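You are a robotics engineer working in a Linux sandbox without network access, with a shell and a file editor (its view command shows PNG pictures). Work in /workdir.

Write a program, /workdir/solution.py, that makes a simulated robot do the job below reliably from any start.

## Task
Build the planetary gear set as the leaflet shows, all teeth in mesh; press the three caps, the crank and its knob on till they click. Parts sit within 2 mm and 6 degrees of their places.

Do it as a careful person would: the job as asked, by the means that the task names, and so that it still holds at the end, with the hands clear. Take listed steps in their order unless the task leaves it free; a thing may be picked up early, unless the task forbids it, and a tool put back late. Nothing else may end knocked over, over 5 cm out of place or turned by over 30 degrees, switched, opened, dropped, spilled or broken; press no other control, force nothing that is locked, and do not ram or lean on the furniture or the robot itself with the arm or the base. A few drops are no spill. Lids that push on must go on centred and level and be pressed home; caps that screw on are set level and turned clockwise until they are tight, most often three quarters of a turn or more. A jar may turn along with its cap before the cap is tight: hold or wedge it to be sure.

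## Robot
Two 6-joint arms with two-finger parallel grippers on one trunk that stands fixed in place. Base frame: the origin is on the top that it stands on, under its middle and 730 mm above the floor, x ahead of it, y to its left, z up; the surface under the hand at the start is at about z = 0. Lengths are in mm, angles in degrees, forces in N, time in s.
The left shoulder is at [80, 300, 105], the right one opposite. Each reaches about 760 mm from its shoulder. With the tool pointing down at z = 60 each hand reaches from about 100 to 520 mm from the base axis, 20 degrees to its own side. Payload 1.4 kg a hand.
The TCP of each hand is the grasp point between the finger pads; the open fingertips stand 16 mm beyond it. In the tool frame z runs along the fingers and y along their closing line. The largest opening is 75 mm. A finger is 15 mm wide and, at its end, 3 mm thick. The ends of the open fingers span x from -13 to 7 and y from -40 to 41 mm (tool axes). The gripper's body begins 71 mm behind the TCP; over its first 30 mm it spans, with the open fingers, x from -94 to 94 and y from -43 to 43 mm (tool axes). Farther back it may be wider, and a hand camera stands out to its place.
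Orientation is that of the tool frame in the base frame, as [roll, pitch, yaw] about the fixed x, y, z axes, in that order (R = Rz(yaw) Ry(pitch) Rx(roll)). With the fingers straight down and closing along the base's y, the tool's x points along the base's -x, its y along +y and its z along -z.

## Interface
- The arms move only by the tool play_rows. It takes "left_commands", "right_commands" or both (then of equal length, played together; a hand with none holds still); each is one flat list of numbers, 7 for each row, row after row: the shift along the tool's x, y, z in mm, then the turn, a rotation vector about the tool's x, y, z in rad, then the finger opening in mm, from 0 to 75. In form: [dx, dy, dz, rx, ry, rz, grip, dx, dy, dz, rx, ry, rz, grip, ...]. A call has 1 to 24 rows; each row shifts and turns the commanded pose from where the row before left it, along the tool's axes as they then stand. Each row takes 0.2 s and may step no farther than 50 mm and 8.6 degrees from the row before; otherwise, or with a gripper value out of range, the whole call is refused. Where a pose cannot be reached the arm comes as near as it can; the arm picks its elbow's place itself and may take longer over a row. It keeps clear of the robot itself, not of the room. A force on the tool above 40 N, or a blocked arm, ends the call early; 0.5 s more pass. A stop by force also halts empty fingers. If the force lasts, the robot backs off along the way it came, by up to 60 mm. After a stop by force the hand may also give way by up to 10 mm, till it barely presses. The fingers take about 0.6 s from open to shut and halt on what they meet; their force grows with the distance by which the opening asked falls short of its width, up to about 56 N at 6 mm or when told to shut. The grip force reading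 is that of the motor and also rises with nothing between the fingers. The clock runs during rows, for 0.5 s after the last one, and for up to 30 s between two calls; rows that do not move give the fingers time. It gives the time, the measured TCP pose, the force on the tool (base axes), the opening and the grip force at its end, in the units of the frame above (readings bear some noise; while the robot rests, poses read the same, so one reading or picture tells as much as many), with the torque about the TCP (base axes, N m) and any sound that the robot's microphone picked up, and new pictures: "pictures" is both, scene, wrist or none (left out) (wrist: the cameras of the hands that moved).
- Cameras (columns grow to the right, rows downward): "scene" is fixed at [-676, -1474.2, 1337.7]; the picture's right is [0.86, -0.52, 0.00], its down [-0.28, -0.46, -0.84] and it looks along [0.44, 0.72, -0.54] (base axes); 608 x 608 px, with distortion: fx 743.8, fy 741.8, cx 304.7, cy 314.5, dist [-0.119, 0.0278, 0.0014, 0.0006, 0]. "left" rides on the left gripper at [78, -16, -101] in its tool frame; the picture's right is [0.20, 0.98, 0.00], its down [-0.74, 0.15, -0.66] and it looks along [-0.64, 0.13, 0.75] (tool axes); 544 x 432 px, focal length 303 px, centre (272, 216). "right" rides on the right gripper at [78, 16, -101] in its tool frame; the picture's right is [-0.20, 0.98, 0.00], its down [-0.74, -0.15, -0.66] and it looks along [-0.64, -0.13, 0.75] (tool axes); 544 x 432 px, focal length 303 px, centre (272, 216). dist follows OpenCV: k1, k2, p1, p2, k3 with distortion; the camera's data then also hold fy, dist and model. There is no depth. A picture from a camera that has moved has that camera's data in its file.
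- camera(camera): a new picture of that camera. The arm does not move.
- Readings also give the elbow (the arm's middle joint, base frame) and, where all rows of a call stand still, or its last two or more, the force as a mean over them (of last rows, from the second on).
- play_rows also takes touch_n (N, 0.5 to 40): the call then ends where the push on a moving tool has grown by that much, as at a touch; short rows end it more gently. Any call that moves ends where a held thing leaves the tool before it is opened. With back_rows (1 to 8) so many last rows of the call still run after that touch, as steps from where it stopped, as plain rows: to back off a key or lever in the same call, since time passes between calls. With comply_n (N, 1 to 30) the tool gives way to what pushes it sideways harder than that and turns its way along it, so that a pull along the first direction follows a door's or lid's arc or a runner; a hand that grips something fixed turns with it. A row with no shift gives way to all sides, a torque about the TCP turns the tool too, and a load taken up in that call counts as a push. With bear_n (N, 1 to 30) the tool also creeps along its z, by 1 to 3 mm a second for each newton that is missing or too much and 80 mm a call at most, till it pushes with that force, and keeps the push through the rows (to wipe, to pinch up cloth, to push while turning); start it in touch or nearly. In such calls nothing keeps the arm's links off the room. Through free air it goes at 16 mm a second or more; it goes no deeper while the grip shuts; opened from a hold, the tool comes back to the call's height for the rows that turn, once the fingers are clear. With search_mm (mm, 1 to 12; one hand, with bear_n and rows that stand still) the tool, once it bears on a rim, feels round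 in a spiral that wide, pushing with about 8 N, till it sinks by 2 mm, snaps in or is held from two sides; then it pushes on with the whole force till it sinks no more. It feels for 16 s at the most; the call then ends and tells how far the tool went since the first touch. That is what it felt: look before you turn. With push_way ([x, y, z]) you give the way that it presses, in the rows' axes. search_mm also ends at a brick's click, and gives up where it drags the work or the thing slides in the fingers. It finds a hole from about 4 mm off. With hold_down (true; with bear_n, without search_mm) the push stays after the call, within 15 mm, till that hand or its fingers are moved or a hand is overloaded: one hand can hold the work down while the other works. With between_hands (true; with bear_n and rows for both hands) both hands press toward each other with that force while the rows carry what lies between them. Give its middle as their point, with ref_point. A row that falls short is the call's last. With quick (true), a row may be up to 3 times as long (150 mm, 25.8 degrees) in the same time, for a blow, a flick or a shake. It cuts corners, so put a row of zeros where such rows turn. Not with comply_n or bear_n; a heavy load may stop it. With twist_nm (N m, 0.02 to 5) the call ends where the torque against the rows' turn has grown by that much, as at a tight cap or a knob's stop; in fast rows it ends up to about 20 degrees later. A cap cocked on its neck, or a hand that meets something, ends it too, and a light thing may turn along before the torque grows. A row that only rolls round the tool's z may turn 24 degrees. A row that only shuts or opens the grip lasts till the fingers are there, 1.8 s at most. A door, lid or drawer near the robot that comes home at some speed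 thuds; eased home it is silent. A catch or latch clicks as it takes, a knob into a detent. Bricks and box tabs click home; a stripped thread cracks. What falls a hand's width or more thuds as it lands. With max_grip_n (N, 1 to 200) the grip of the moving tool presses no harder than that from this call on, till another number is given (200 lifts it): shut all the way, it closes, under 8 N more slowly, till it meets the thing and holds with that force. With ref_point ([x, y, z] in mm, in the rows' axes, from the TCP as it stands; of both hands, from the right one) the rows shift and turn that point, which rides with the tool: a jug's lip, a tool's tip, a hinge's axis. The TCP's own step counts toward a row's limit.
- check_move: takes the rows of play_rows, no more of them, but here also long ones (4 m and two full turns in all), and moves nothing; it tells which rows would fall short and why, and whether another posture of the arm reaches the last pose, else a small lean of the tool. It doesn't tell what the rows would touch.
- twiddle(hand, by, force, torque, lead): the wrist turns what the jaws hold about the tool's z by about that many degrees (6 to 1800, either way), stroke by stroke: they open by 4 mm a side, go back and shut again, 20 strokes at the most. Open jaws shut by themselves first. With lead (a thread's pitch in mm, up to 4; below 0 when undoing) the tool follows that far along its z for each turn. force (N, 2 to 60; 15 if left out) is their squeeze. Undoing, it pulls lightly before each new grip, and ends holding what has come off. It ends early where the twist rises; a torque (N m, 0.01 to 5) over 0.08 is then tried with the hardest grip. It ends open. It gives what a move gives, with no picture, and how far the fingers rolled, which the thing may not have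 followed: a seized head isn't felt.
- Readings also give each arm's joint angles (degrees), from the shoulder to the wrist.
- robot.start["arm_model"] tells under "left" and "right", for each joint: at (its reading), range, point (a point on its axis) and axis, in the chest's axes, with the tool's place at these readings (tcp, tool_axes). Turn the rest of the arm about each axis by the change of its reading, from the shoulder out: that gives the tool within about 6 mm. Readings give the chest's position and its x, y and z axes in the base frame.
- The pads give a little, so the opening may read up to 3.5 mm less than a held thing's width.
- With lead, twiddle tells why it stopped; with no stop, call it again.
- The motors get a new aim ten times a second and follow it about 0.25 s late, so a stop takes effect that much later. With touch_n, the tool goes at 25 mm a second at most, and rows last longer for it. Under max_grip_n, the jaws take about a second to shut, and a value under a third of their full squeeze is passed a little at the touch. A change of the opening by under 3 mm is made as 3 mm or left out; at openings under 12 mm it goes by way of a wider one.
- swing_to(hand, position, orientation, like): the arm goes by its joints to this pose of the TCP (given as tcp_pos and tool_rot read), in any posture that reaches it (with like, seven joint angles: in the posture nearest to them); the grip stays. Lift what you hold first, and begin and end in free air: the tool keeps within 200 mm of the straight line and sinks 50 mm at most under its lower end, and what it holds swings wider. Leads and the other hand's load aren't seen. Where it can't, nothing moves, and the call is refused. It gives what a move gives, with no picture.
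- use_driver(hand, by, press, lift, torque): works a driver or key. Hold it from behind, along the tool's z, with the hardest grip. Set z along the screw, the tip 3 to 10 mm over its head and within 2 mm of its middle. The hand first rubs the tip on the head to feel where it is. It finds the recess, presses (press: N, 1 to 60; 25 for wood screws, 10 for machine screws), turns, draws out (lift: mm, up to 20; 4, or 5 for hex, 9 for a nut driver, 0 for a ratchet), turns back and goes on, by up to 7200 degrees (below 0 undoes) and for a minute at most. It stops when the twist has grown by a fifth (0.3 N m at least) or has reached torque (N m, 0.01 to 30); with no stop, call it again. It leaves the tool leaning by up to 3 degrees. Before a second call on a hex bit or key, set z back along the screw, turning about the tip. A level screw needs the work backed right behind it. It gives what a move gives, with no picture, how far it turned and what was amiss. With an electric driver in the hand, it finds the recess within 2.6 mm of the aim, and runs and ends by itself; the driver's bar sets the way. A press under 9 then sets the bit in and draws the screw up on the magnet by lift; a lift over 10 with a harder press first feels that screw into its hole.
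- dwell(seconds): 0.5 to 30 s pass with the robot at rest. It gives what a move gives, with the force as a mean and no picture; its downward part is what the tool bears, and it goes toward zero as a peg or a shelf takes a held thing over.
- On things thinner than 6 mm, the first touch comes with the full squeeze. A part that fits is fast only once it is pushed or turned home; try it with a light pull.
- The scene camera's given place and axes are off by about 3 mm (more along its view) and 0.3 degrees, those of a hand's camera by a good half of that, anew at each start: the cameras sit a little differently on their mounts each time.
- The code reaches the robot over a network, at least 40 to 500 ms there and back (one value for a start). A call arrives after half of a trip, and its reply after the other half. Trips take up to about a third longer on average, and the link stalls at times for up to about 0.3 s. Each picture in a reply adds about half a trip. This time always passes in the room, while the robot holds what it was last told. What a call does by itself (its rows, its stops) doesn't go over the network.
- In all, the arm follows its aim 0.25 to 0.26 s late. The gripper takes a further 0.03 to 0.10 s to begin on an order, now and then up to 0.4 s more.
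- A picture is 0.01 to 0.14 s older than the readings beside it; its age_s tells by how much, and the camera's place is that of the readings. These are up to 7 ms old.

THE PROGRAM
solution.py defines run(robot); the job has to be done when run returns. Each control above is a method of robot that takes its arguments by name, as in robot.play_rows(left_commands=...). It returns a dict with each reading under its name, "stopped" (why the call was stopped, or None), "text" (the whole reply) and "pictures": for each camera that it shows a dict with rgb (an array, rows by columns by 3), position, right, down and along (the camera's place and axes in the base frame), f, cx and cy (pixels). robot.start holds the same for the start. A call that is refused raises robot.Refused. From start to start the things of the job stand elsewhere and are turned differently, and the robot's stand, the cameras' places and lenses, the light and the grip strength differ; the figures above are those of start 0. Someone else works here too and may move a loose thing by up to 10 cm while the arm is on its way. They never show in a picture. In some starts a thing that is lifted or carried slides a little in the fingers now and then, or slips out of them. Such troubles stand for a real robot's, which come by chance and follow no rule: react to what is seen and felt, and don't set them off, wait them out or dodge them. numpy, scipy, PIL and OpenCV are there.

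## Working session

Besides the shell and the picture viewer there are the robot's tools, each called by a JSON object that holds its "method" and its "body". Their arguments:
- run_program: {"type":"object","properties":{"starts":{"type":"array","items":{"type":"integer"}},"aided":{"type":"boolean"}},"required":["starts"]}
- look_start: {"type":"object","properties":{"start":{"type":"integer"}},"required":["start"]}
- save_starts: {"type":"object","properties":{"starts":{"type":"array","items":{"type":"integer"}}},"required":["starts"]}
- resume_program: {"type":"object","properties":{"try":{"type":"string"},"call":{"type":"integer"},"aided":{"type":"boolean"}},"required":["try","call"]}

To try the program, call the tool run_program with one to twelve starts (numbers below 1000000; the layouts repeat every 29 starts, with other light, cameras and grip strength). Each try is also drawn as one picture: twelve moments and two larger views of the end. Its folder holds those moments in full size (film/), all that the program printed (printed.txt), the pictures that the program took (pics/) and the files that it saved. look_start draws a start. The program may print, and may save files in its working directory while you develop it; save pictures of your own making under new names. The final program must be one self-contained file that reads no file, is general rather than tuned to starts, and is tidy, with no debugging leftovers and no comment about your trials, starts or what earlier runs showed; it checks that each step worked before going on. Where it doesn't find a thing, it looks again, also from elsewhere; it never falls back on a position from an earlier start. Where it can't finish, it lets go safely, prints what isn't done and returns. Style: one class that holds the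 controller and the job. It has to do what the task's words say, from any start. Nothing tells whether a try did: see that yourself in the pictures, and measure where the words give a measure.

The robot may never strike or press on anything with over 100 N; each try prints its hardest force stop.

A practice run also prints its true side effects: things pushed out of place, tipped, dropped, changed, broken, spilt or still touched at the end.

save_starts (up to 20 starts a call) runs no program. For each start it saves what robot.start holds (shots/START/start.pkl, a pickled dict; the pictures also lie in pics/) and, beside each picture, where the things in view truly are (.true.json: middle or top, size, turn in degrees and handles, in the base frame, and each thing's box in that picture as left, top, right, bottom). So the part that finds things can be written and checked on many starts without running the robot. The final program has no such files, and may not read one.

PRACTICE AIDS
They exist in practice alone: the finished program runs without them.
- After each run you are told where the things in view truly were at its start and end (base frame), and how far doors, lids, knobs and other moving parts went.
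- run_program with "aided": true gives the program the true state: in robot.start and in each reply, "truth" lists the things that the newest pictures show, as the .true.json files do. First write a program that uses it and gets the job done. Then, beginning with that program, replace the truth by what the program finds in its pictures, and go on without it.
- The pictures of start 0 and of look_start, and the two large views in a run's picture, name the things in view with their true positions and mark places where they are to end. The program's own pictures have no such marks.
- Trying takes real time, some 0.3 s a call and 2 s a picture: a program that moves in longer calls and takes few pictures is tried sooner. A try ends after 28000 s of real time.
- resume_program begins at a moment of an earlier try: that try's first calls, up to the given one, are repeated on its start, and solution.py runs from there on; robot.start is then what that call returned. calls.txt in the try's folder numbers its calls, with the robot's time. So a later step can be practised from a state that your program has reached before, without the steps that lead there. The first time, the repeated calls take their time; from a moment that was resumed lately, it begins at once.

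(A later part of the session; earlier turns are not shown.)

{"method": "run_program", "body": {"starts": [18,19,20,21,22,23,24,25]}}

```text
start 18: the program ran to its end; ended at 556 s after 396 calls; force stops 0; side effects: none; picture: runs/037_start18/film.png
truly, at the start (base frame, mm): gear base middle [378.0, -29.0, 18.0], turned -2.0 degrees; ring gear middle [473.0, 120.0, 6.0], turned -176.0 degrees; planet gear middle [335.0, -152.0, 6.0], turned 84.0 degrees; planet gear middle [396.0, -249.0, 6.0], turned -6.0 degrees; planet gear middle [185.0, -75.0, 6.0], turned 67.0 degrees; sun gear middle [394.0, -170.0, 21.0], turned 29.0 degrees; planet carrier middle [355.0, 148.0, 4.0], turned -177.0 degrees; pin cap middle [514.0, -130.0, 6.0], turned 134.0 degrees; pin cap middle [233.0, 222.0, 6.0], turned 72.0 degrees; pin cap middle [246.0, 9.0, 6.0], turned -119.0 degrees; crank arm middle [595.0, -300.0, 9.0], turned -141.0 degrees; crank knob middle [345.0, -263.0, 7.0], turned -99.0 degrees; vise head middle [390.0, -355.0, 23.0], turned -98.0 degrees; square stem middle [485.0, -380.0, 60.0], turned -90.0 degrees; rotary crank middle [317.0, -369.0, 12.0], turned -80.0 degrees; brass sleeve middle [400.0, -425.0, 18.0], turned -82.0 degrees
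truly, at the end (base frame, mm): gear base middle [381.0, -28.0, 18.0], turned -2.0 degrees; ring gear middle [381.0, -28.0, 15.0], turned -162.0 degrees; planet gear middle [406.0, -44.0, 15.0], turned 13.0 degrees; sun gear middle [381.0, -29.0, 30.0], turned 119.0 degrees; planet carrier middle [355.0, 148.0, 4.0], turned -177.0 degrees; pin cap middle [514.0, -130.0, 6.0], turned 134.0 degrees; pin cap middle [233.0, 222.0, 6.0], turned 72.0 degrees; crank arm middle [595.0, -300.0, 9.0], turned -141.0 degrees; crank knob middle [345.0, -263.0, 7.0], turned -99.0 degrees; knurled nut middle [320.0, -450.0, 7.0], turned 90.0 degrees; rotary crank middle [317.0, -369.0, 12.0], turned -80.0 degrees; jaw shaft middle [305.0, -580.0, 24.0], turned 90.0 degrees; brass sleeve middle [400.0, -425.0, 18.0], turned -82.0 degrees; vise head middle [390.0, -355.0, 23.0], turned -98.0 degrees; vise pedestal middle [420.0, -570.0, 16.0], turned -90.0 degrees; square stem middle [485.0, -380.0, 60.0], turned -90.0 degrees
DROP sun gear 110
Setback: the sun gear slipped out of the fingers.
ENOUGH 5
Not done: planet carrier, pin cap, pin cap, pin cap, crank, crank knob.

start 19: the program ran to its end; ended at 1065 s after 711 calls; force stops 0; side effects: none; picture: runs/037_start19/film.png
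truly, at the start (base frame, mm): gear base middle [434.0, 130.0, 18.0], turned 17.0 degrees; ring gear middle [468.0, 335.0, 6.0], turned -87.0 degrees; planet gear middle [504.0, -71.0, 6.0], turned -104.0 degrees; planet gear middle [395.0, -127.0, 6.0], turned 129.0 degrees; planet gear middle [280.0, 1.0, 6.0], turned -109.0 degrees; sun gear middle [213.0, -80.0, 21.0], turned -152.0 degrees; planet carrier middle [185.0, 109.0, 4.0], turned 64.0 degrees; pin cap middle [357.0, 398.0, 6.0], turned 139.0 degrees; pin cap middle [342.0, 446.0, 6.0], turned 142.0 degrees; pin cap middle [267.0, 85.0, 6.0], turned -139.0 degrees; crank arm middle [348.0, 285.0, 9.0], turned -101.0 degrees; crank knob middle [295.0, 161.0, 7.0], turned -160.0 degrees; brass sleeve middle [400.0, -275.0, 18.0], turned -82.0 degrees; square stem middle [485.0, -230.0, 60.0], turned -90.0 degrees; vise head middle [390.0, -205.0, 23.0], turned -98.0 degrees; knurled nut middle [320.0, -300.0, 7.0], turned 90.0 degrees
truly, at the end (base frame, mm): gear base middle [432.0, 129.0, 18.0], turned 17.0 degrees; ring gear middle [432.0, 129.0, 15.0], turned -55.0 degrees; planet gear middle [423.0, 158.0, 15.0], turned -33.0 degrees; planet gear middle [461.0, 123.0, 15.0], turned 176.0 degrees; planet gear middle [412.0, 108.0, 15.0], turned -93.0 degrees; sun gear middle [432.0, 129.0, 30.0], turned 82.0 degrees; planet carrier middle [439.0, 128.0, 25.0], turned -103.0 degrees; pin cap middle [423.0, 158.0, 36.0], turned -88.0 degrees; pin cap middle [342.0, 446.0, 6.0], turned 142.0 degrees; pin cap middle [412.0, 108.0, 36.0], turned 89.0 degrees; crank arm middle [348.0, 285.0, 9.0], turned -101.0 degrees; crank knob middle [295.0, 161.0, 7.0], turned -160.0 degrees; jaw shaft middle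 [305.0, -430.0, 24.0], turned 90.0 degrees; knurled nut middle [320.0, -300.0, 7.0], turned 90.0 degrees; vise pedestal middle [420.0, -420.0, 16.0], turned -90.0 degrees; bobbin rest middle [322.0, -618.0, 23.0], turned -93.0 degrees
Setback: something is in the way of the left hand.
DROP pin cap 140
Setback: the pin cap slipped out of the fingers.
DROP pin cap 130
Setback: the pin cap slipped out of the fingers.
ENOUGH 8
Not done: pin cap, crank, crank knob.

start 20: the program ran to its end; ended at 1585 s after 821 calls; force stops 0; side effects: none; picture: runs/037_start20/film.png
truly, at the start (base frame, mm): gear base middle [211.0, -10.0, 18.0], turned 104.0 degrees; ring gear middle [480.0, 431.0, 6.0], turned -168.0 degrees; planet gear middle [384.0, 8.0, 6.0], turned 21.0 degrees; planet gear middle [459.0, -55.0, 6.0], turned 45.0 degrees; planet gear middle [330.0, 163.0, 6.0], turned 168.0 degrees; sun gear middle [395.0, 83.0, 21.0], turned 78.0 degrees; planet carrier middle [292.0, 432.0, 4.0], turned 164.0 degrees; pin cap middle [485.0, 92.0, 6.0], turned 100.0 degrees; pin cap middle [294.0, -125.0, 6.0], turned 1.0 degrees; pin cap middle [402.0, 189.0, 6.0], turned 179.0 degrees; crank arm middle [204.0, 234.0, 9.0], turned 105.0 degrees; crank knob middle [445.0, 128.0, 7.0], turned -170.0 degrees; brass sleeve middle [400.0, -275.0, 18.0], turned -82.0 degrees; vise head middle [390.0, -205.0, 23.0], turned -98.0 degrees; vise pedestal middle [420.0, -420.0, 16.0], turned -90.0 degrees; jaw shaft middle [305.0, -430.0, 24.0], turned 90.0 degrees
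truly, at the end (base frame, mm): gear base middle [209.0, -9.0, 18.0], turned 104.0 degrees; ring gear middle [209.0, -9.0, 15.0], turned -37.0 degrees; planet gear middle [230.0, -31.0, 15.0], turned -62.0 degrees; planet gear middle [218.0, 20.0, 15.0], turned 179.0 degrees; planet gear middle [180.0, -16.0, 15.0], turned -31.0 degrees; sun gear middle [209.0, -9.0, 30.0], turned -107.0 degrees; planet carrier middle [211.0, -3.0, 25.0], turned -16.0 degrees; pin cap middle [218.0, 20.0, 36.0], turned -148.0 degrees; pin cap middle [380.0, -79.0, 6.0], turned 61.0 degrees; pin cap middle [360.0, -4.0, 7.0], turned -151.0 degrees; crank arm middle [204.0, 234.0, 9.0], turned 105.0 degrees; crank knob middle [445.0, 128.0, 7.0], turned -170.0 degrees; jaw shaft middle [305.0, -430.0, 24.0], turned 90.0 degrees; knurled nut middle [320.0, -300.0, 7.0], turned 90.0 degrees; vise pedestal middle [420.0, -420.0, 16.0], turned -90.0 degrees; bobbin rest middle [322.0, -618.0, 23.0], turned -93.0 degrees
DROP pin cap 130
Setback: the pin cap slipped out of the fingers.
Setback: the pin cap is no longer there.
DROP pin cap 150
Setback: the pin cap slipped out of the fingers.
Not done: pin cap, pin cap, crank, crank knob.

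start 21: the program ran to its end; ended at 1278 s after 718 calls; force stops 0; side effects: none; picture: runs/037_start21/film.png
truly, at the start (base frame, mm): gear base middle [342.0, 140.0, 18.0], turned -77.0 degrees; ring gear middle [449.0, 314.0, 6.0], turned -90.0 degrees; planet gear middle [484.0, -25.0, 6.0], turned -134.0 degrees; planet gear middle [157.0, -67.0, 6.0], turned 91.0 degrees; planet gear middle [351.0, -100.0, 6.0], turned -7.0 degrees; sun gear middle [339.0, -181.0, 21.0], turned -96.0 degrees; planet carrier middle [298.0, 328.0, 4.0], turned 174.0 degrees; pin cap middle [386.0, -27.0, 6.0], turned 171.0 degrees; pin cap middle [309.0, -50.0, 6.0], turned 161.0 degrees; pin cap middle [323.0, 269.0, 6.0], turned 23.0 degrees; crank arm middle [490.0, -181.0, 9.0], turned -121.0 degrees; crank knob middle [288.0, -5.0, 7.0], turned -39.0 degrees; brass sleeve middle [400.0, -325.0, 18.0], turned -82.0 degrees; square stem middle [485.0, -280.0, 60.0], turned -90.0 degrees; vise head middle [390.0, -255.0, 23.0], turned -98.0 degrees; knurled nut middle [320.0, -350.0, 7.0], turned 90.0 degrees
truly, at the end (base frame, mm): gear base middle [343.0, 142.0, 18.0], turned -77.0 degrees; ring gear middle [343.0, 143.0, 15.0], turned -98.0 degrees; planet gear middle [323.0, 165.0, 15.0], turned 25.0 degrees; planet gear middle [373.0, 149.0, 15.0], turned -123.0 degrees; planet gear middle [335.0, 114.0, 15.0], turned -35.0 degrees; sun gear middle [344.0, 142.0, 30.0], turned 15.0 degrees; planet carrier middle [339.0, 147.0, 25.0], turned 43.0 degrees; pin cap middle [323.0, 164.0, 36.0], turned -19.0 degrees; pin cap middle [373.0, 149.0, 36.0], turned -50.0 degrees; pin cap middle [323.0, 269.0, 6.0], turned 23.0 degrees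; crank arm middle [490.0, -181.0, 9.0], turned -121.0 degrees; crank knob middle [288.0, -5.0, 7.0], turned -39.0 degrees; jaw shaft middle [305.0, -480.0, 24.0], turned 90.0 degrees; knurled nut middle [320.0, -350.0, 7.0], turned 90.0 degrees; vise pedestal middle [420.0, -470.0, 16.0], turned -90.0 degrees; rotary crank middle [317.0, -269.0, 12.0], turned -80.0 degrees
DROP pin cap 130
Setback: the pin cap slipped out of the fingers.
DROP pin cap 130
Setback: the pin cap slipped out of the fingers.
ENOUGH 8
Not done: pin cap, crank, crank knob.

start 22: the program ran to its end; ended at 648 s after 445 calls; force stops 0; side effects: none; picture: runs/037_start22/film.png
truly, at the start (base frame, mm): gear base middle [365.0, 6.0, 18.0], turned -94.0 degrees; ring gear middle [425.0, 249.0, 6.0], turned -62.0 degrees; planet gear middle [334.0, -265.0, 6.0], turned 169.0 degrees; planet gear middle [146.0, -143.0, 6.0], turned -178.0 degrees; planet gear middle [504.0, 12.0, 6.0], turned -63.0 degrees; sun gear middle [231.0, 36.0, 21.0], turned 137.0 degrees; planet carrier middle [286.0, 184.0, 4.0], turned -80.0 degrees; pin cap middle [416.0, 110.0, 6.0], turned 126.0 degrees; pin cap middle [513.0, 122.0, 6.0], turned 68.0 degrees; crank arm middle [235.0, -48.0, 9.0], turned -38.0 degrees; crank knob middle [413.0, -163.0, 7.0], turned -60.0 degrees; vise head middle [390.0, -355.0, 23.0], turned -98.0 degrees; square stem middle [485.0, -380.0, 60.0], turned -90.0 degrees; rotary crank middle [317.0, -369.0, 12.0], turned -80.0 degrees; brass sleeve middle [400.0, -425.0, 18.0], turned -82.0 degrees; knurled nut middle [320.0, -450.0, 7.0], turned 90.0 degrees
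truly, at the end (base frame, mm): gear base middle [365.0, 4.0, 18.0], turned -94.0 degrees; ring gear middle [365.0, 4.0, 15.0], turned 66.0 degrees; planet gear middle [352.0, 31.0, 15.0], turned -141.0 degrees; planet gear middle [348.0, -21.0, 15.0], turned 71.0 degrees; planet gear middle [395.0, 2.0, 15.0], turned -50.0 degrees; sun gear middle [365.0, 4.0, 30.0], turned 177.0 degrees; planet carrier middle [286.0, 184.0, 4.0], turned -80.0 degrees; pin cap middle [416.0, 110.0, 6.0], turned 126.0 degrees; pin cap middle [257.0, -239.0, 6.0], turned 177.0 degrees; pin cap middle [513.0, 122.0, 6.0], turned 68.0 degrees; crank arm middle [235.0, -48.0, 9.0], turned -38.0 degrees; rotary crank middle [317.0, -369.0, 12.0], turned -80.0 degrees; knurled nut middle [320.0, -450.0, 7.0], turned 90.0 degrees; vise head middle [390.0, -355.0, 23.0], turned -98.0 degrees; brass sleeve middle [400.0, -425.0, 18.0], turned -82.0 degrees; jaw shaft middle [305.0, -580.0, 24.0], turned 90.0 degrees
DROP sun gear 150
Setback: the sun gear slipped out of the fingers.
ENOUGH 5
Not done: planet carrier, pin cap, pin cap, pin cap, crank, crank knob.

start 23: the program ran to its end; ended at 1247 s after 574 calls; force stops 0; side effects: none; picture: runs/037_start23/film.png
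truly, at the start (base frame, mm): gear base middle [437.0, 33.0, 18.0], turned 157.0 degrees; ring gear middle [440.0, 240.0, 6.0], turned 21.0 degrees; planet gear middle [304.0, -100.0, 6.0], turned -163.0 degrees; planet gear middle [460.0, -196.0, 6.0], turned -86.0 degrees; planet gear middle [272.0, 29.0, 6.0], turned 173.0 degrees; sun gear middle [270.0, -33.0, 21.0], turned 4.0 degrees; planet carrier middle [265.0, 194.0, 4.0], turned 167.0 degrees; pin cap middle [323.0, -4.0, 6.0], turned 169.0 degrees; pin cap middle [321.0, 67.0, 6.0], turned 70.0 degrees; pin cap middle [218.0, 12.0, 6.0], turned 144.0 degrees; crank arm middle [342.0, -223.0, 9.0], turned -44.0 degrees; crank knob middle [329.0, 121.0, 7.0], turned 77.0 degrees; vise head middle [390.0, -305.0, 23.0], turned -98.0 degrees; square stem middle [485.0, -330.0, 60.0], turned -90.0 degrees; brass sleeve middle [400.0, -375.0, 18.0], turned -82.0 degrees; rotary crank middle [317.0, -319.0, 12.0], turned -80.0 degrees
truly, at the end (base frame, mm): gear base middle [439.0, 34.0, 18.0], turned 158.0 degrees; ring gear middle [439.0, 34.0, 15.0], turned 130.0 degrees; planet gear middle [113.0, -339.0, 17.0], turned -132.0 degrees; planet gear middle [469.0, 38.0, 15.0], turned 1.0 degrees; planet gear middle [428.0, 6.0, 15.0], turned -154.0 degrees; sun gear middle [270.0, -33.0, 21.0], turned 4.0 degrees; planet carrier middle [265.0, 194.0, 4.0], turned 167.0 degrees; pin cap middle [323.0, -4.0, 6.0], turned 169.0 degrees; pin cap middle [321.0, 67.0, 6.0], turned 70.0 degrees; pin cap middle [218.0, 12.0, 6.0], turned 144.0 degrees; crank arm middle [342.0, -223.0, 9.0], turned -44.0 degrees; crank knob middle [329.0, 121.0, 7.0], turned 77.0 degrees; knurled nut middle [320.0, -400.0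, 7.0], turned 90.0 degrees; jaw shaft middle [305.0, -530.0, 24.0], turned 90.0 degrees; rotary crank middle [317.0, -319.0, 12.0], turned -80.0 degrees; brass sleeve middle [400.0, -375.0, 18.0], turned -82.0 degrees
DROP planet gear 50
Setback: the planet gear slipped out of the fingers.
Setback: the planet gear cannot be fitted as it is held.
Setback: the planet gear is not to be seen.
Setback: the planet gear is not to be seen.
Setback: the planet gear is not to be seen.
Setback: the planet gear is not to be seen.
ENOUGH 3
Not done: planet gear, sun gear, planet carrier, pin cap, pin cap, pin cap, crank, crank knob.

start 24: the program ran to its end; ended at 732 s after 446 calls; force stops 0; side effects: none; picture: runs/037_start24/film.png
truly, at the start (base frame, mm): gear base middle [416.0, -50.0, 18.0], turned 158.0 degrees; ring gear middle [421.0, 189.0, 6.0], turned -95.0 degrees; planet gear middle [362.0, -177.0, 6.0], turned 178.0 degrees; planet gear middle [376.0, 83.0, 6.0], turned 14.0 degrees; planet gear middle [482.0, -259.0, 6.0], turned -22.0 degrees; sun gear middle [199.0, -178.0, 21.0], turned -157.0 degrees; planet carrier middle [306.0, 120.0, 4.0], turned -94.0 degrees; pin cap middle [231.0, 186.0, 6.0], turned -103.0 degrees; pin cap middle [216.0, -240.0, 6.0], turned 55.0 degrees; pin cap middle [301.0, -181.0, 6.0], turned 108.0 degrees; crank arm middle [378.0, -280.0, 9.0], turned -85.0 degrees; crank knob middle [214.0, 110.0, 7.0], turned -59.0 degrees; vise head middle [390.0, -355.0, 23.0], turned -98.0 degrees; square stem middle [485.0, -380.0, 60.0], turned -90.0 degrees; rotary crank middle [317.0, -369.0, 12.0], turned -80.0 degrees; brass sleeve middle [400.0, -425.0, 18.0], turned -82.0 degrees
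truly, at the end (base frame, mm): gear base middle [417.0, -51.0, 18.0], turned 157.0 degrees; ring gear middle [417.0, -50.0, 15.0], turned 27.0 degrees; planet gear middle [398.0, -27.0, 15.0], turned -99.0 degrees; planet gear middle [405.0, -78.0, 15.0], turned 50.0 degrees; planet gear middle [446.0, -47.0, 15.0], turned -9.0 degrees; sun gear middle [417.0, -51.0, 30.0], turned 39.0 degrees; planet carrier middle [306.0, 120.0, 4.0], turned -94.0 degrees; pin cap middle [231.0, 186.0, 6.0], turned -103.0 degrees; pin cap middle [216.0, -240.0, 6.0], turned 55.0 degrees; pin cap middle [301.0, -181.0, 6.0], turned 108.0 degrees; crank arm middle [378.0, -280.0, 9.0], turned -85.0 degrees; crank knob middle [214.0, 110.0, 7.0], turned -59.0 degrees; knurled nut middle [320.0, -450.0, 7.0], turned 90.0 degrees; rotary crank middle [317.0, -369.0, 12.0], turned -80.0 degrees; brass sleeve middle [400.0, -425.0, 18.0], turned -82.0 degrees; vise head middle [390.0, -355.0, 23.0], turned -98.0 degrees
DROP sun gear 130
Setback: the sun gear slipped out of the fingers.
ENOUGH 5
Not done: planet carrier, pin cap, pin cap, pin cap, crank, crank knob.

start 25: the program ran to its end; ended at 1498 s after 742 calls; force stops 0; side effects: none; picture: runs/037_start25/film.png
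truly, at the start (base frame, mm): gear base middle [389.0, 21.0, 18.0], turned 0.0 degrees; ring gear middle [406.0, 187.0, 6.0], turned -167.0 degrees; planet gear middle [437.0, -267.0, 6.0], turned 19.0 degrees; planet gear middle [175.0, -214.0, 6.0], turned 41.0 degrees; sun gear middle [280.0, -158.0, 21.0], turned -41.0 degrees; planet carrier middle [159.0, 32.0, 4.0], turned 103.0 degrees; pin cap middle [367.0, -239.0, 6.0], turned -59.0 degrees; pin cap middle [235.0, 195.0, 6.0], turned -177.0 degrees; pin cap middle [196.0, 166.0, 6.0], turned 173.0 degrees; crank arm middle [436.0, -155.0, 9.0], turned 169.0 degrees; crank knob middle [296.0, -266.0, 7.0], turned 20.0 degrees; square stem middle [435.0, -380.0, 60.0], turned -90.0 degrees; vise head middle [340.0, -355.0, 23.0], turned -98.0 degrees; brass sleeve middle [350.0, -425.0, 18.0], turned -82.0 degrees; rotary crank middle [267.0, -369.0, 12.0], turned -80.0 degrees; knurled nut middle [270.0, -450.0, 7.0], turned 90.0 degrees
truly, at the end (base frame, mm): gear base middle [390.0, 21.0, 18.0], turned 0.0 degrees; ring gear middle [391.0, 22.0, 15.0], turned -110.0 degrees; planet gear middle [391.0, 52.0, 15.0], turned -166.0 degrees; planet gear middle [364.0, 7.0, 15.0], turned -15.0 degrees; planet gear middle [417.0, 6.0, 15.0], turned 75.0 degrees; sun gear middle [391.0, 22.0, 30.0], turned 60.0 degrees; planet carrier middle [390.0, 29.0, 25.0], turned 0.0 degrees; pin cap middle [369.0, -49.0, 7.0], turned 106.0 degrees; pin cap middle [364.0, 7.0, 36.0], turned 124.0 degrees; pin cap middle [391.0, 51.0, 36.0], turned 12.0 degrees; crank arm middle [436.0, -155.0, 9.0], turned 169.0 degrees; crank knob middle [296.0, -266.0, 7.0], turned 20.0 degrees; knurled nut middle [270.0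, -450.0, 7.0], turned 90.0 degrees; rotary crank middle [267.0, -369.0, 12.0], turned -80.0 degrees; brass sleeve middle [350.0, -425.0, 18.0], turned -82.0 degrees; jaw shaft middle [255.0, -580.0, 24.0], turned 90.0 degrees
Setback: the planet gear is no longer there.
DROP pin cap 150
Setback: the pin cap slipped out of the fingers.
DROP pin cap 130
Setback: the pin cap slipped out of the fingers.
Setback: the pin cap is no longer there.
ENOUGH 8
Not done: pin cap, crank, crank knob.
```

```bash
cd /workdir && ls && cat mk.sh && cat sm.sh && wc -l src/*.py
```

```text
__pycache__
c0.py
c1.py
c2.py
c3.py
c_vis_old.py
cal.pkl
cal1.txt
clean.py
col.py
cov.py
cov2.py
cp1.py
cp2.py
dbg.py
dev.py
e1.py
e10.py
e2.py
e3.py
e4.py
e5.py
e6.py
e7.py
e8.py
e9.py
ed.py
ex.py
f1.py
f2.py
f3.py
f4.py
f5.py
gfit.py
grid.py
j1.py
k0.py
k1.py
k10.py
k11.py
k12.py
k13.py
k14.py
k2.py
k3.py
k4.py
k5.py
k6.py
k7.py
k8.py
k9.py
lag.py
lag2.py
lastlook.py
lay.py
lg.py
lib0.py
lib1.py
mem.txt
mk.sh
mont.py
off.py
p1.py
p2.py
p3.py
p4.py
p5.py
pic.py
pics
pl1.py
q1.py
q2.py
q3.py
q4.py
q5.py
q6.py
q7.py
rect.py
rs.sh
runs
sh.py
shots
sm.sh
solution.py
src
src_023
src_029
src_033
src_036
st1.py
st2.py
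st3.py
st4.py
start0
stop7.py
sv.py
sv1.txt
sv2.txt
t1.py
t2.py
tab.py
tr.py
trk0.py
v
w0.txt
w1.txt
w2.txt
wrap.py
x1.py
x2.py
x_drop.py
x_k.py
x_peck.py
x_res.py
cd /workdir; cat src/a_geo.py src/b_parts.py src/c_vis.py src/d_arm.py src/e_job.py src/f_see.py src/g_do.py > clean.py
if [ "$1" = final ]; then cp clean.py solution.py; else cat clean.py wrap.py $1 > solution.py; fi; python -m py_compile solution.py
# sm.sh RUN.START [from] [to] [all]
d=$(ls -d /workdir/runs/$(printf %03d ${1%.*})_start${1#*.}); awk -v a=${2:-0} -v b=${3:-99999} '{n=substr($1,2)+0} n>=a && n<=b' $d/dev.txt | { if [ -n "$4" ]; then grep -E "$4"; else grep -v -E "\]   (load|set|find|mat) |\]     [a-z]"; fi; } | sed 's/stopped in row.*/STOP/; s/planet //; s/ gear//; s/ t0.0)/)/g; s/,0.0 h/ h/; s/ rest None//; s/ cpu.*//' | cut -c1-${W:-170}
   150 src/a_geo.py
   176 src/b_parts.py
   405 src/c_vis.py
    83 src/d_arm.py
   320 src/e_job.py
   351 src/f_see.py
   479 src/g_do.py
  1964 total
```

```bash
cd /workdir && cat src/a_geo.py src/b_parts.py
```

```text
"""Builds the planetary gear set of the leaflet with a two-armed robot.

The hand cameras find the parts, calibrate the arms and guide every pick and fit: the outline of a
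solid model is matched to the edges in the picture. Poses are 4 x 4 matrices; mm, degrees and N.
"""
import math
from contextlib import suppress
from itertools import accumulate
from types import SimpleNamespace as Record

import cv2
import numpy as np
from scipy import ndimage
from scipy.spatial.transform import Rotation

# ---------------------------------------------------------------- poses


def turn(vector):
    """The rotation matrix of a rotation vector in degrees."""
    return cv2.Rodrigues(np.radians(np.asarray(vector, float)))[0]


def turn_vector(matrix):
    return Rotation.from_matrix(matrix[:3, :3]).as_rotvec(degrees=True)


def pose(position=(0, 0, 0), rotation=None):
    matrix = np.eye(4)
    matrix[:3, 3] = position
    if rotation is not None:
        matrix[:3, :3] = rotation
    return matrix


def shift(x=0.0, y=0.0, z=0.0):
    return pose((x, y, z))


def spin(axis, degrees):
    """A turn about the x (0), y (1) or z (2) axis."""
    i, j = (axis + 1) % 3, (axis + 2) % 3
    cos, sin = math.cos(math.radians(degrees)), math.sin(math.radians(degrees))
    matrix = np.eye(4)
    matrix[i, i], matrix[i, j], matrix[j, i], matrix[j, j] = cos, -sin, sin, cos
    return matrix


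def inverse(matrix):
    return pose(-matrix[:3, :3].T @ matrix[:3, 3], matrix[:3, :3].T)


def apply(matrix, points):
    return np.asarray(points) @ matrix[:3, :3].T + matrix[:3, 3]


def nudged(matrix, step):
    """The pose shifted by step[:3] and turned about its own origin by step[3:]."""
    return pose(matrix[:3, 3] + step[:3], turn(step[3:6]) @ matrix[:3, :3])


def offset(matrix, reference):
    """The step that nudges the reference pose into this one."""
    return np.r_[matrix[:3, 3] - reference[:3, 3], turn_vector(matrix[:3, :3] @ reference[:3, :3].T)]


def heading(matrix):
    return math.degrees(math.atan2(matrix[1, 0], matrix[0, 0]))


def tilt(matrix):
    return math.degrees(math.acos(np.clip(matrix[2, 2], -1, 1)))


def wrap(angle, period=360.0):
    return (angle + period / 2) % period - period / 2


def ramp(value, low, high):
    return np.clip((value - low) / (high - low), 0, 1)


def unit(vectors):
    return vectors / (np.linalg.norm(vectors, axis=-1, keepdims=True) + 1e-9)


def among(thing, things):
    return any(thing is other for other in things)


def blurred(information, noise):
    """What is left of an information matrix when noise of this covariance is added."""
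    return np.linalg.solve(np.eye(len(noise)) + information @ noise, information)


# ---------------------------------------------------------------- solids


def circle(radius, count=24, x=0.0, y=0.0, start=0.0):
    angles = np.radians(start + np.arange(count) * 360 / count)
    return np.c_[x + radius * np.cos(angles), y + radius * np.sin(angles)]


def box(x0, x1, y0, y1):
    return np.array([[x0, y0], [x1, y0], [x1, y1], [x0, y1]], float)


def repeated(outline, count):
    """An outline repeated all the way round the origin."""
    return np.vstack([np.asarray(outline) @ spin(2, k * 360 / count)[:2, :2].T for k in range(count)])


def mirrored(half):
    """An outline from its half below the x axis."""
    half = np.asarray(half, float)
    return np.vstack([half, half[::-1] * [1, -1]])


def loft(*levels):
    """A body through (outline, z) levels, from the bottom up; outlines run anticlockwise."""
    return np.array([np.c_[outline, np.full(len(outline), z)] for outline, z in levels])


def lathe(*levels, x=0.0, y=0.0):
    return loft(*[(circle(radius, 24, x, y), z) for radius, z in levels])


def solid(*bodies, spacing=1.5):
    """Faces and edge samples of a solid. A body is a loft, or a list of a loft and its holes."""
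    quads, facing, lids, edges = [], [], [], []
    for body in bodies:
        walls = [body] if isinstance(body, np.ndarray) else [body[0]] + [hole[:, ::-1] for hole in body[1:]]
        lids += [[wall[end] for wall in walls] for end in (0, -1)]
        for wall in walls:
            beside = np.roll(wall, -1, axis=1)
            normals = unit(np.cross(beside[1:] - wall[:-1], wall[1:] - beside[:-1]))
            quads.append(np.stack([wall[:-1], beside[:-1], beside[1:], wall[1:]], 2).reshape(-1, 4, 3))
            facing.append(normals.reshape(-1, 3))
            up = np.broadcast_to([0, 0, 1.0], normals[:1].shape)
            stack = np.concatenate([-up, normals, up])
            edges.append(np.stack([wall, beside, stack[:-1], stack[1:]], 2).reshape(-1, 4, 3))
            edges.append(np.stack([wall[:-1], wall[1:], normals, np.roll(normals, 1, axis=1)], 2).reshape(-1, 4, 3))
    edges = np.concatenate(edges)
    counts = np.maximum(1, np.round(np.linalg.norm(edges[:, 1] - edges[:, 0], axis=1) / spacing)).astype(int)
    share = np.concatenate([(np.arange(count) + 0.5) / count for count in counts])
    start, end, left, right = np.repeat(edges, counts, axis=0).transpose(1, 0, 2)
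    return Record(quads=np.concatenate(quads), facing=np.concatenate(facing), lids=lids,
                  points=start + share[:, None] * (end - start), along=unit(end - start), left=left, right=right)


# ---------------------------------------------------------------- the parts
# A part's origin is the middle of its foot, on its main axis; gears have a tooth along x.

PINS = circle(30, 3)
PLATE, GEAR_HEIGHT, CRANK_REACH, GRID_PITCH = 8.0, 10.5, 38.0, 10.0
DOWN = np.diag([-1.0, 1, -1, 1])


def tool_at(x, y, z, yaw, pitch):
    """A tool pose: the fingers point down, or ahead by the pitch; ahead is away from the hand's camera."""
    return shift(x, y, z) @ spin(2, yaw) @ spin(1, -pitch) @ DOWN


def toothed(flank, count):
    """A gear's wall; its teeth have this flank and are thinned toward both faces."""
    levels = ((0.65, 0), (1, 1), (1, GEAR_HEIGHT - 1), (0.65, GEAR_HEIGHT))
    return loft(*[(repeated(mirrored(np.array(flank) * [1, width]), count), z) for width, z in levels])


def prism(outline, height):
    return loft((outline, 0), (outline, height))


def square(half):
    return box(-half, half, -half, half)


def discs(places, radius, top):
    """Upright posts that fill a part: x, y, the radius of the hollow's middle, half the width, the top."""
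    return [(x, y, 0, radius, top) for x, y in places]


def grips(copies, centres, yaws, pitches, depth):
    """The tool poses that hold a part, as an array of symmetric copies by variants."""
    variants = [tool_at(*centre, yaw, pitch) @ shift((15 - depth) / 3, 0, -depth)
                for centre in centres for yaw in yaws for pitch in pitches]
    return np.array([spin(2, 360 * k / copies) @ np.array(variants) for k in range(copies)])


def thumbs(opening, *spots):
    """An opening, and the tool poses that set the lowest corner of the fingertips on one of these spots."""
    return opening, np.array([[tool_at(*spot, yaw, pitch) @ shift(-4.5 * np.sign(pitch), 0, -15)
                               for yaw in range(0, 360, 15) for pitch in (-25, -15, -8, 8, 15, 25, 35)]
                              for spot in spots])


def kind_of_part(name, colour, bodies, period, posts, twins=(), detail=(), rests=(0,), falls=(), holds=(), **handling):
    """What is known of a kind of part.

    period is the turn after which its outline repeats (0: round). twins are poses that have the same
    outline and differ only in the detail. rests are the angles at which it may lean as it is laid out,
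    falls those after a fall. holds are pairs of a width and the grips that take it; only the first
    will do for fitting the part. Of the handling, entry and release are the heights over its seat at
    which it starts to fit and at which it is let go; a part that clicks is pressed home; thumbs tells
    how to press on it with empty fingers.
    """
    shape = solid(*bodies, spacing=1.5 if period else 0.8)
    middle = (shape.points.min(axis=0) + shape.points.max(axis=0)) / 2 * ([0, 0, 1] if period < 360 else 1)
    if holds:
        widths = np.concatenate([np.full(tools.shape[1], width) for width, tools in holds])
        handling.update(width=widths[0], widths=widths, fitting=np.arange(len(widths)) < holds[0][1].shape[1],
                        grips=np.concatenate([tools for _, tools in holds], axis=1))
    return Record(name=name, colour=colour, shape=shape, middle=middle, period=period, posts=np.array(posts, float),
                  twins=[np.eye(4), *twins], detail=solid(*detail, spacing=0.7) if detail else None, rests=rests,
                  falls=falls, **handling)


def make_kinds():
    leans, steep = range(-30, 51, 5), [*range(-150, -39, 5), *range(40, 151, 5)]
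    teeth = toothed([(12.5, -2.15), (15, -1.7), (17, -0.75)], 12)
    pins = [lathe((3.5, PLATE), (3.5, 33.5), (2.1, 36), x=x, y=y) for x, y in PINS]
    lugs = [loft(*[(box(inner, 61, -4, 4) @ spin(2, angle)[:2, :2].T, z) for inner, z in ((56.6, PLATE), (58.6, 13))])
            for angle in range(0, 360, 60)]
    key = loft((square(4), 33.5), (square(4), 39), (square(2.8), 41))
    spoke = mirrored([(11.3, -8), (33, -8), (36.5, -6.3), (38, -2.8)])
    spider = repeated(np.vstack([spoke, circle(13.9, 24)[3:6]]), 3)
    bores = [lathe((8.1, 0), (8.1, 7.6))] + [lathe((3.8, 0), (3.8, 7.6), x=x, y=y) for x, y in PINS]
    lever = mirrored([(0, -7), (42, -7), (45, -5.6), (46.2, -2.8)])
    return (
        kind_of_part("base", "grey", [prism(circle(70, 6), PLATE), *pins, *lugs], 60,
                     discs([(0, 0)], 68, PLATE) + discs(PINS, 3.5, 36) + discs([(0, 0)], 3.5, 28)
                     + discs(circle(58.8, 6), 4.5, 13), twins=[spin(2, 60)], detail=pins),
        kind_of_part("ring gear", "blue",
                     [[prism(circle(56, 72), GEAR_HEIGHT), toothed([(47.6, -2.1), (43.4, -0.95)], 36)]], 10,
                     [(0, 0, 49.7, 6.3, GEAR_HEIGHT)], falls=(15,),
                     holds=[(12.8, spin(2, 5) @ grips(36, [(49.6, 0, 7)], (90, -90), leans, 11))],
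                     entry=5, release=0.3, clicks=False, thumbs=thumbs(0, (51.5, 0, GEAR_HEIGHT))),
        kind_of_part("planet gear", "yellow",
                     [[teeth, lathe((3.75, 0), (3.75, GEAR_HEIGHT))],
                      [lathe((7, 10), (7, 12)), lathe((3.75, 10), (3.75, 12))]], 30,
                     discs([(0, 0)], 17, GEAR_HEIGHT) + discs([(0, 0)], 7, 12),
                     holds=[(33.2, grips(12, [(0, 0, 7.5)], (15,), leans, 12))],
                     entry=28, release=7.5, clicks=False, thumbs=thumbs(17, (0, 0, GEAR_HEIGHT))),
        kind_of_part("sun gear", "red", [teeth, lathe((7.3, 10), (7.3, 32.8), (6.6, 33.5)), key], 30,
                     discs([(0, 0)], 17, GEAR_HEIGHT) + discs([(0, 0)], 7.3, 33.5) + discs([(0, 0)], 5.6, 41),
                     twins=[spin(2, 30), spin(2, 60)], detail=[key], falls=(113,),
                     holds=[(14.6, grips(12, [(0, 0, 25)], (0, 15), leans, 7)),
                            (33.2, grips(12, [(0, 0, 5)], (15,), steep, 11))],
                     entry=20, release=0.5, clicks=False, thumbs=thumbs(0, (0, 0, 41))),
        kind_of_part("planet carrier", "white", [[prism(spider, 7.6), *bores]], 120,
                     discs([(0, 0)], 13.9, 7.6) + discs(np.vstack([PINS, PINS * 0.65]), 8, 7.6),
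                     holds=[(16, grips(3, [(24, 0, 5.2), (29, 0, 5.2)], (0, 180), leans, 12))],
                     entry=21, release=0.5, clicks=False, thumbs=thumbs(20, (0, 0, 7.6))),
        kind_of_part("pin cap", "black", [lathe((6.5, 0), (7, 0.5), (7, 10.2), (5.3, 11.9))], 0,
                     discs([(0, 0)], 7, 12), twins=[shift(z=11.9) @ spin(1, 180)], falls=(90,),
                     holds=[(14, grips(24, [(0, 0, 7.5)], (0,), leans, 10.5)),
                            (14, grips(24, [(0, 0, 5.5)], (0,), steep, 12))],
                     entry=6.3, release=0, clicks=True, thumbs=thumbs(0, (0, 0, 11.9))),
        kind_of_part("crank", "orange",
                     [lathe((10, 0), (10, 10.8), (9.4, 11.4)), prism(lever, 9),
                      lathe((2.9, 9), (2.9, 16.3), (1.9, 18), x=CRANK_REACH)], 360,
                     discs([(0, 0)], 10, 11.4) + discs([(x, 0) for x in (12, 21, 30, 39)], 7, 9)
                     + discs([(CRANK_REACH, 0)], 3, 18),
                     holds=[(20, grips(1, [(0, 0, 7)], (-10, 0, 10, 170, 180, 190), leans, 11)),
                            (5.8, grips(1, [(CRANK_REACH, 0, 15)], range(0, 360, 30), range(-20, 31, 10), 12))],
                     entry=7, release=0, clicks=True, thumbs=thumbs(0, (0, 0, 11.4))),
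        kind_of_part("crank knob", "green", [lathe((6.1, 0), (7.5, 1.4), (7.5, 18.6), (6.1, 20))], 0,
                     discs([(0, 0)], 7.5, 20), twins=[shift(z=20) @ spin(1, 180)], rests=(90, 0),
                     holds=[(15, grips(24, [(0, 0, 14)], (0,), range(-145, 146, 5), 11))],
                     entry=9, release=0, clicks=True, thumbs=thumbs(0, (0, 0, 20))))


BASE, RING, PLANET, SUN, CARRIER, CAP, CRANK, KNOB = KINDS = make_kinds()
GEARING = {CRANK.name: 1, SUN.name: 1, PLANET.name: -1, RING.name: -1 / 3}
STEPS = [RING, PLANET, PLANET, PLANET, SUN, CARRIER, CAP, CAP, CAP, CRANK, KNOB]


def posts_of(kind, place):
    """The posts that fill a part at this pose; one that is not upright gets a row along its axis."""
    if tilt(place) < 10:
        posts = kind.posts.copy()
        posts[:, :2] = apply(place, posts[:, :3] * [1, 1, 0])[:, :2]
        return posts + [0, 0, 0, 0, place[2, 3]]
    radius = np.hypot(*(kind.shape.points - kind.middle)[:, :2].T).max()
    axis = apply(place, kind.middle + np.outer([-0.5, 0, 0.5], [0, 0, kind.middle[2]]))
    return np.array(discs(axis[:, :2], radius, apply(place, kind.shape.points)[:, 2].max()))


def nearest_copy(kind, place, reference, twins=False):
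    """Of the poses that look the same as this one, the one that is turned least from the reference."""
    period = kind.period * (1 if twins or not kind.period else len(kind.twins))
    options = []
    for twin in kind.twins if twins and not kind.period else [np.eye(4)]:
        between = inverse(place @ twin) @ reference
        angle = math.degrees(math.atan2(between[1, 0] - between[0, 1], between[0, 0] + between[1, 1]))
        options.append(place @ twin @ spin(2, angle - wrap(angle, period) if period else angle))
    return max(options, key=lambda option: np.trace(option[:3, :3].T @ reference[:3, :3]))


def leaning(kind, lean):
    """The pose of a part that touches the table and leans by this angle; its middle is over the origin."""
    level = spin(1, lean) @ spin(2, 15)
    x, y, _ = apply(level, kind.middle)
    return shift(-x, -y, -apply(level, kind.shape.points)[:, 2].min()) @ level


def at_rest(kind, place):
    """The nearest pose in which a part lies flat on the table."""
    axis = place[:3, 2]
    if abs(axis[2]) > 0.7:
        level = spin(2, heading(place)) @ spin(0, 180 * (axis[2] < 0))
    else:
        level = spin(2, math.degrees(math.atan2(axis[1], axis[0]))) @ leaning(kind, max([90, *kind.falls]))
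    x, y, _ = apply(place, kind.middle) - apply(level, kind.middle)
    return shift(x, y, -apply(level, kind.shape.points)[:, 2].min()) @ level


def copies(kind, place):
    """All poses in which a part does the same as in this one."""
    return np.array([place @ spin(2, 360 * k / len(kind.grips)) for k in range(len(kind.grips))])


def middle_of(part):
    return apply(part.pose, part.kind.middle)
```

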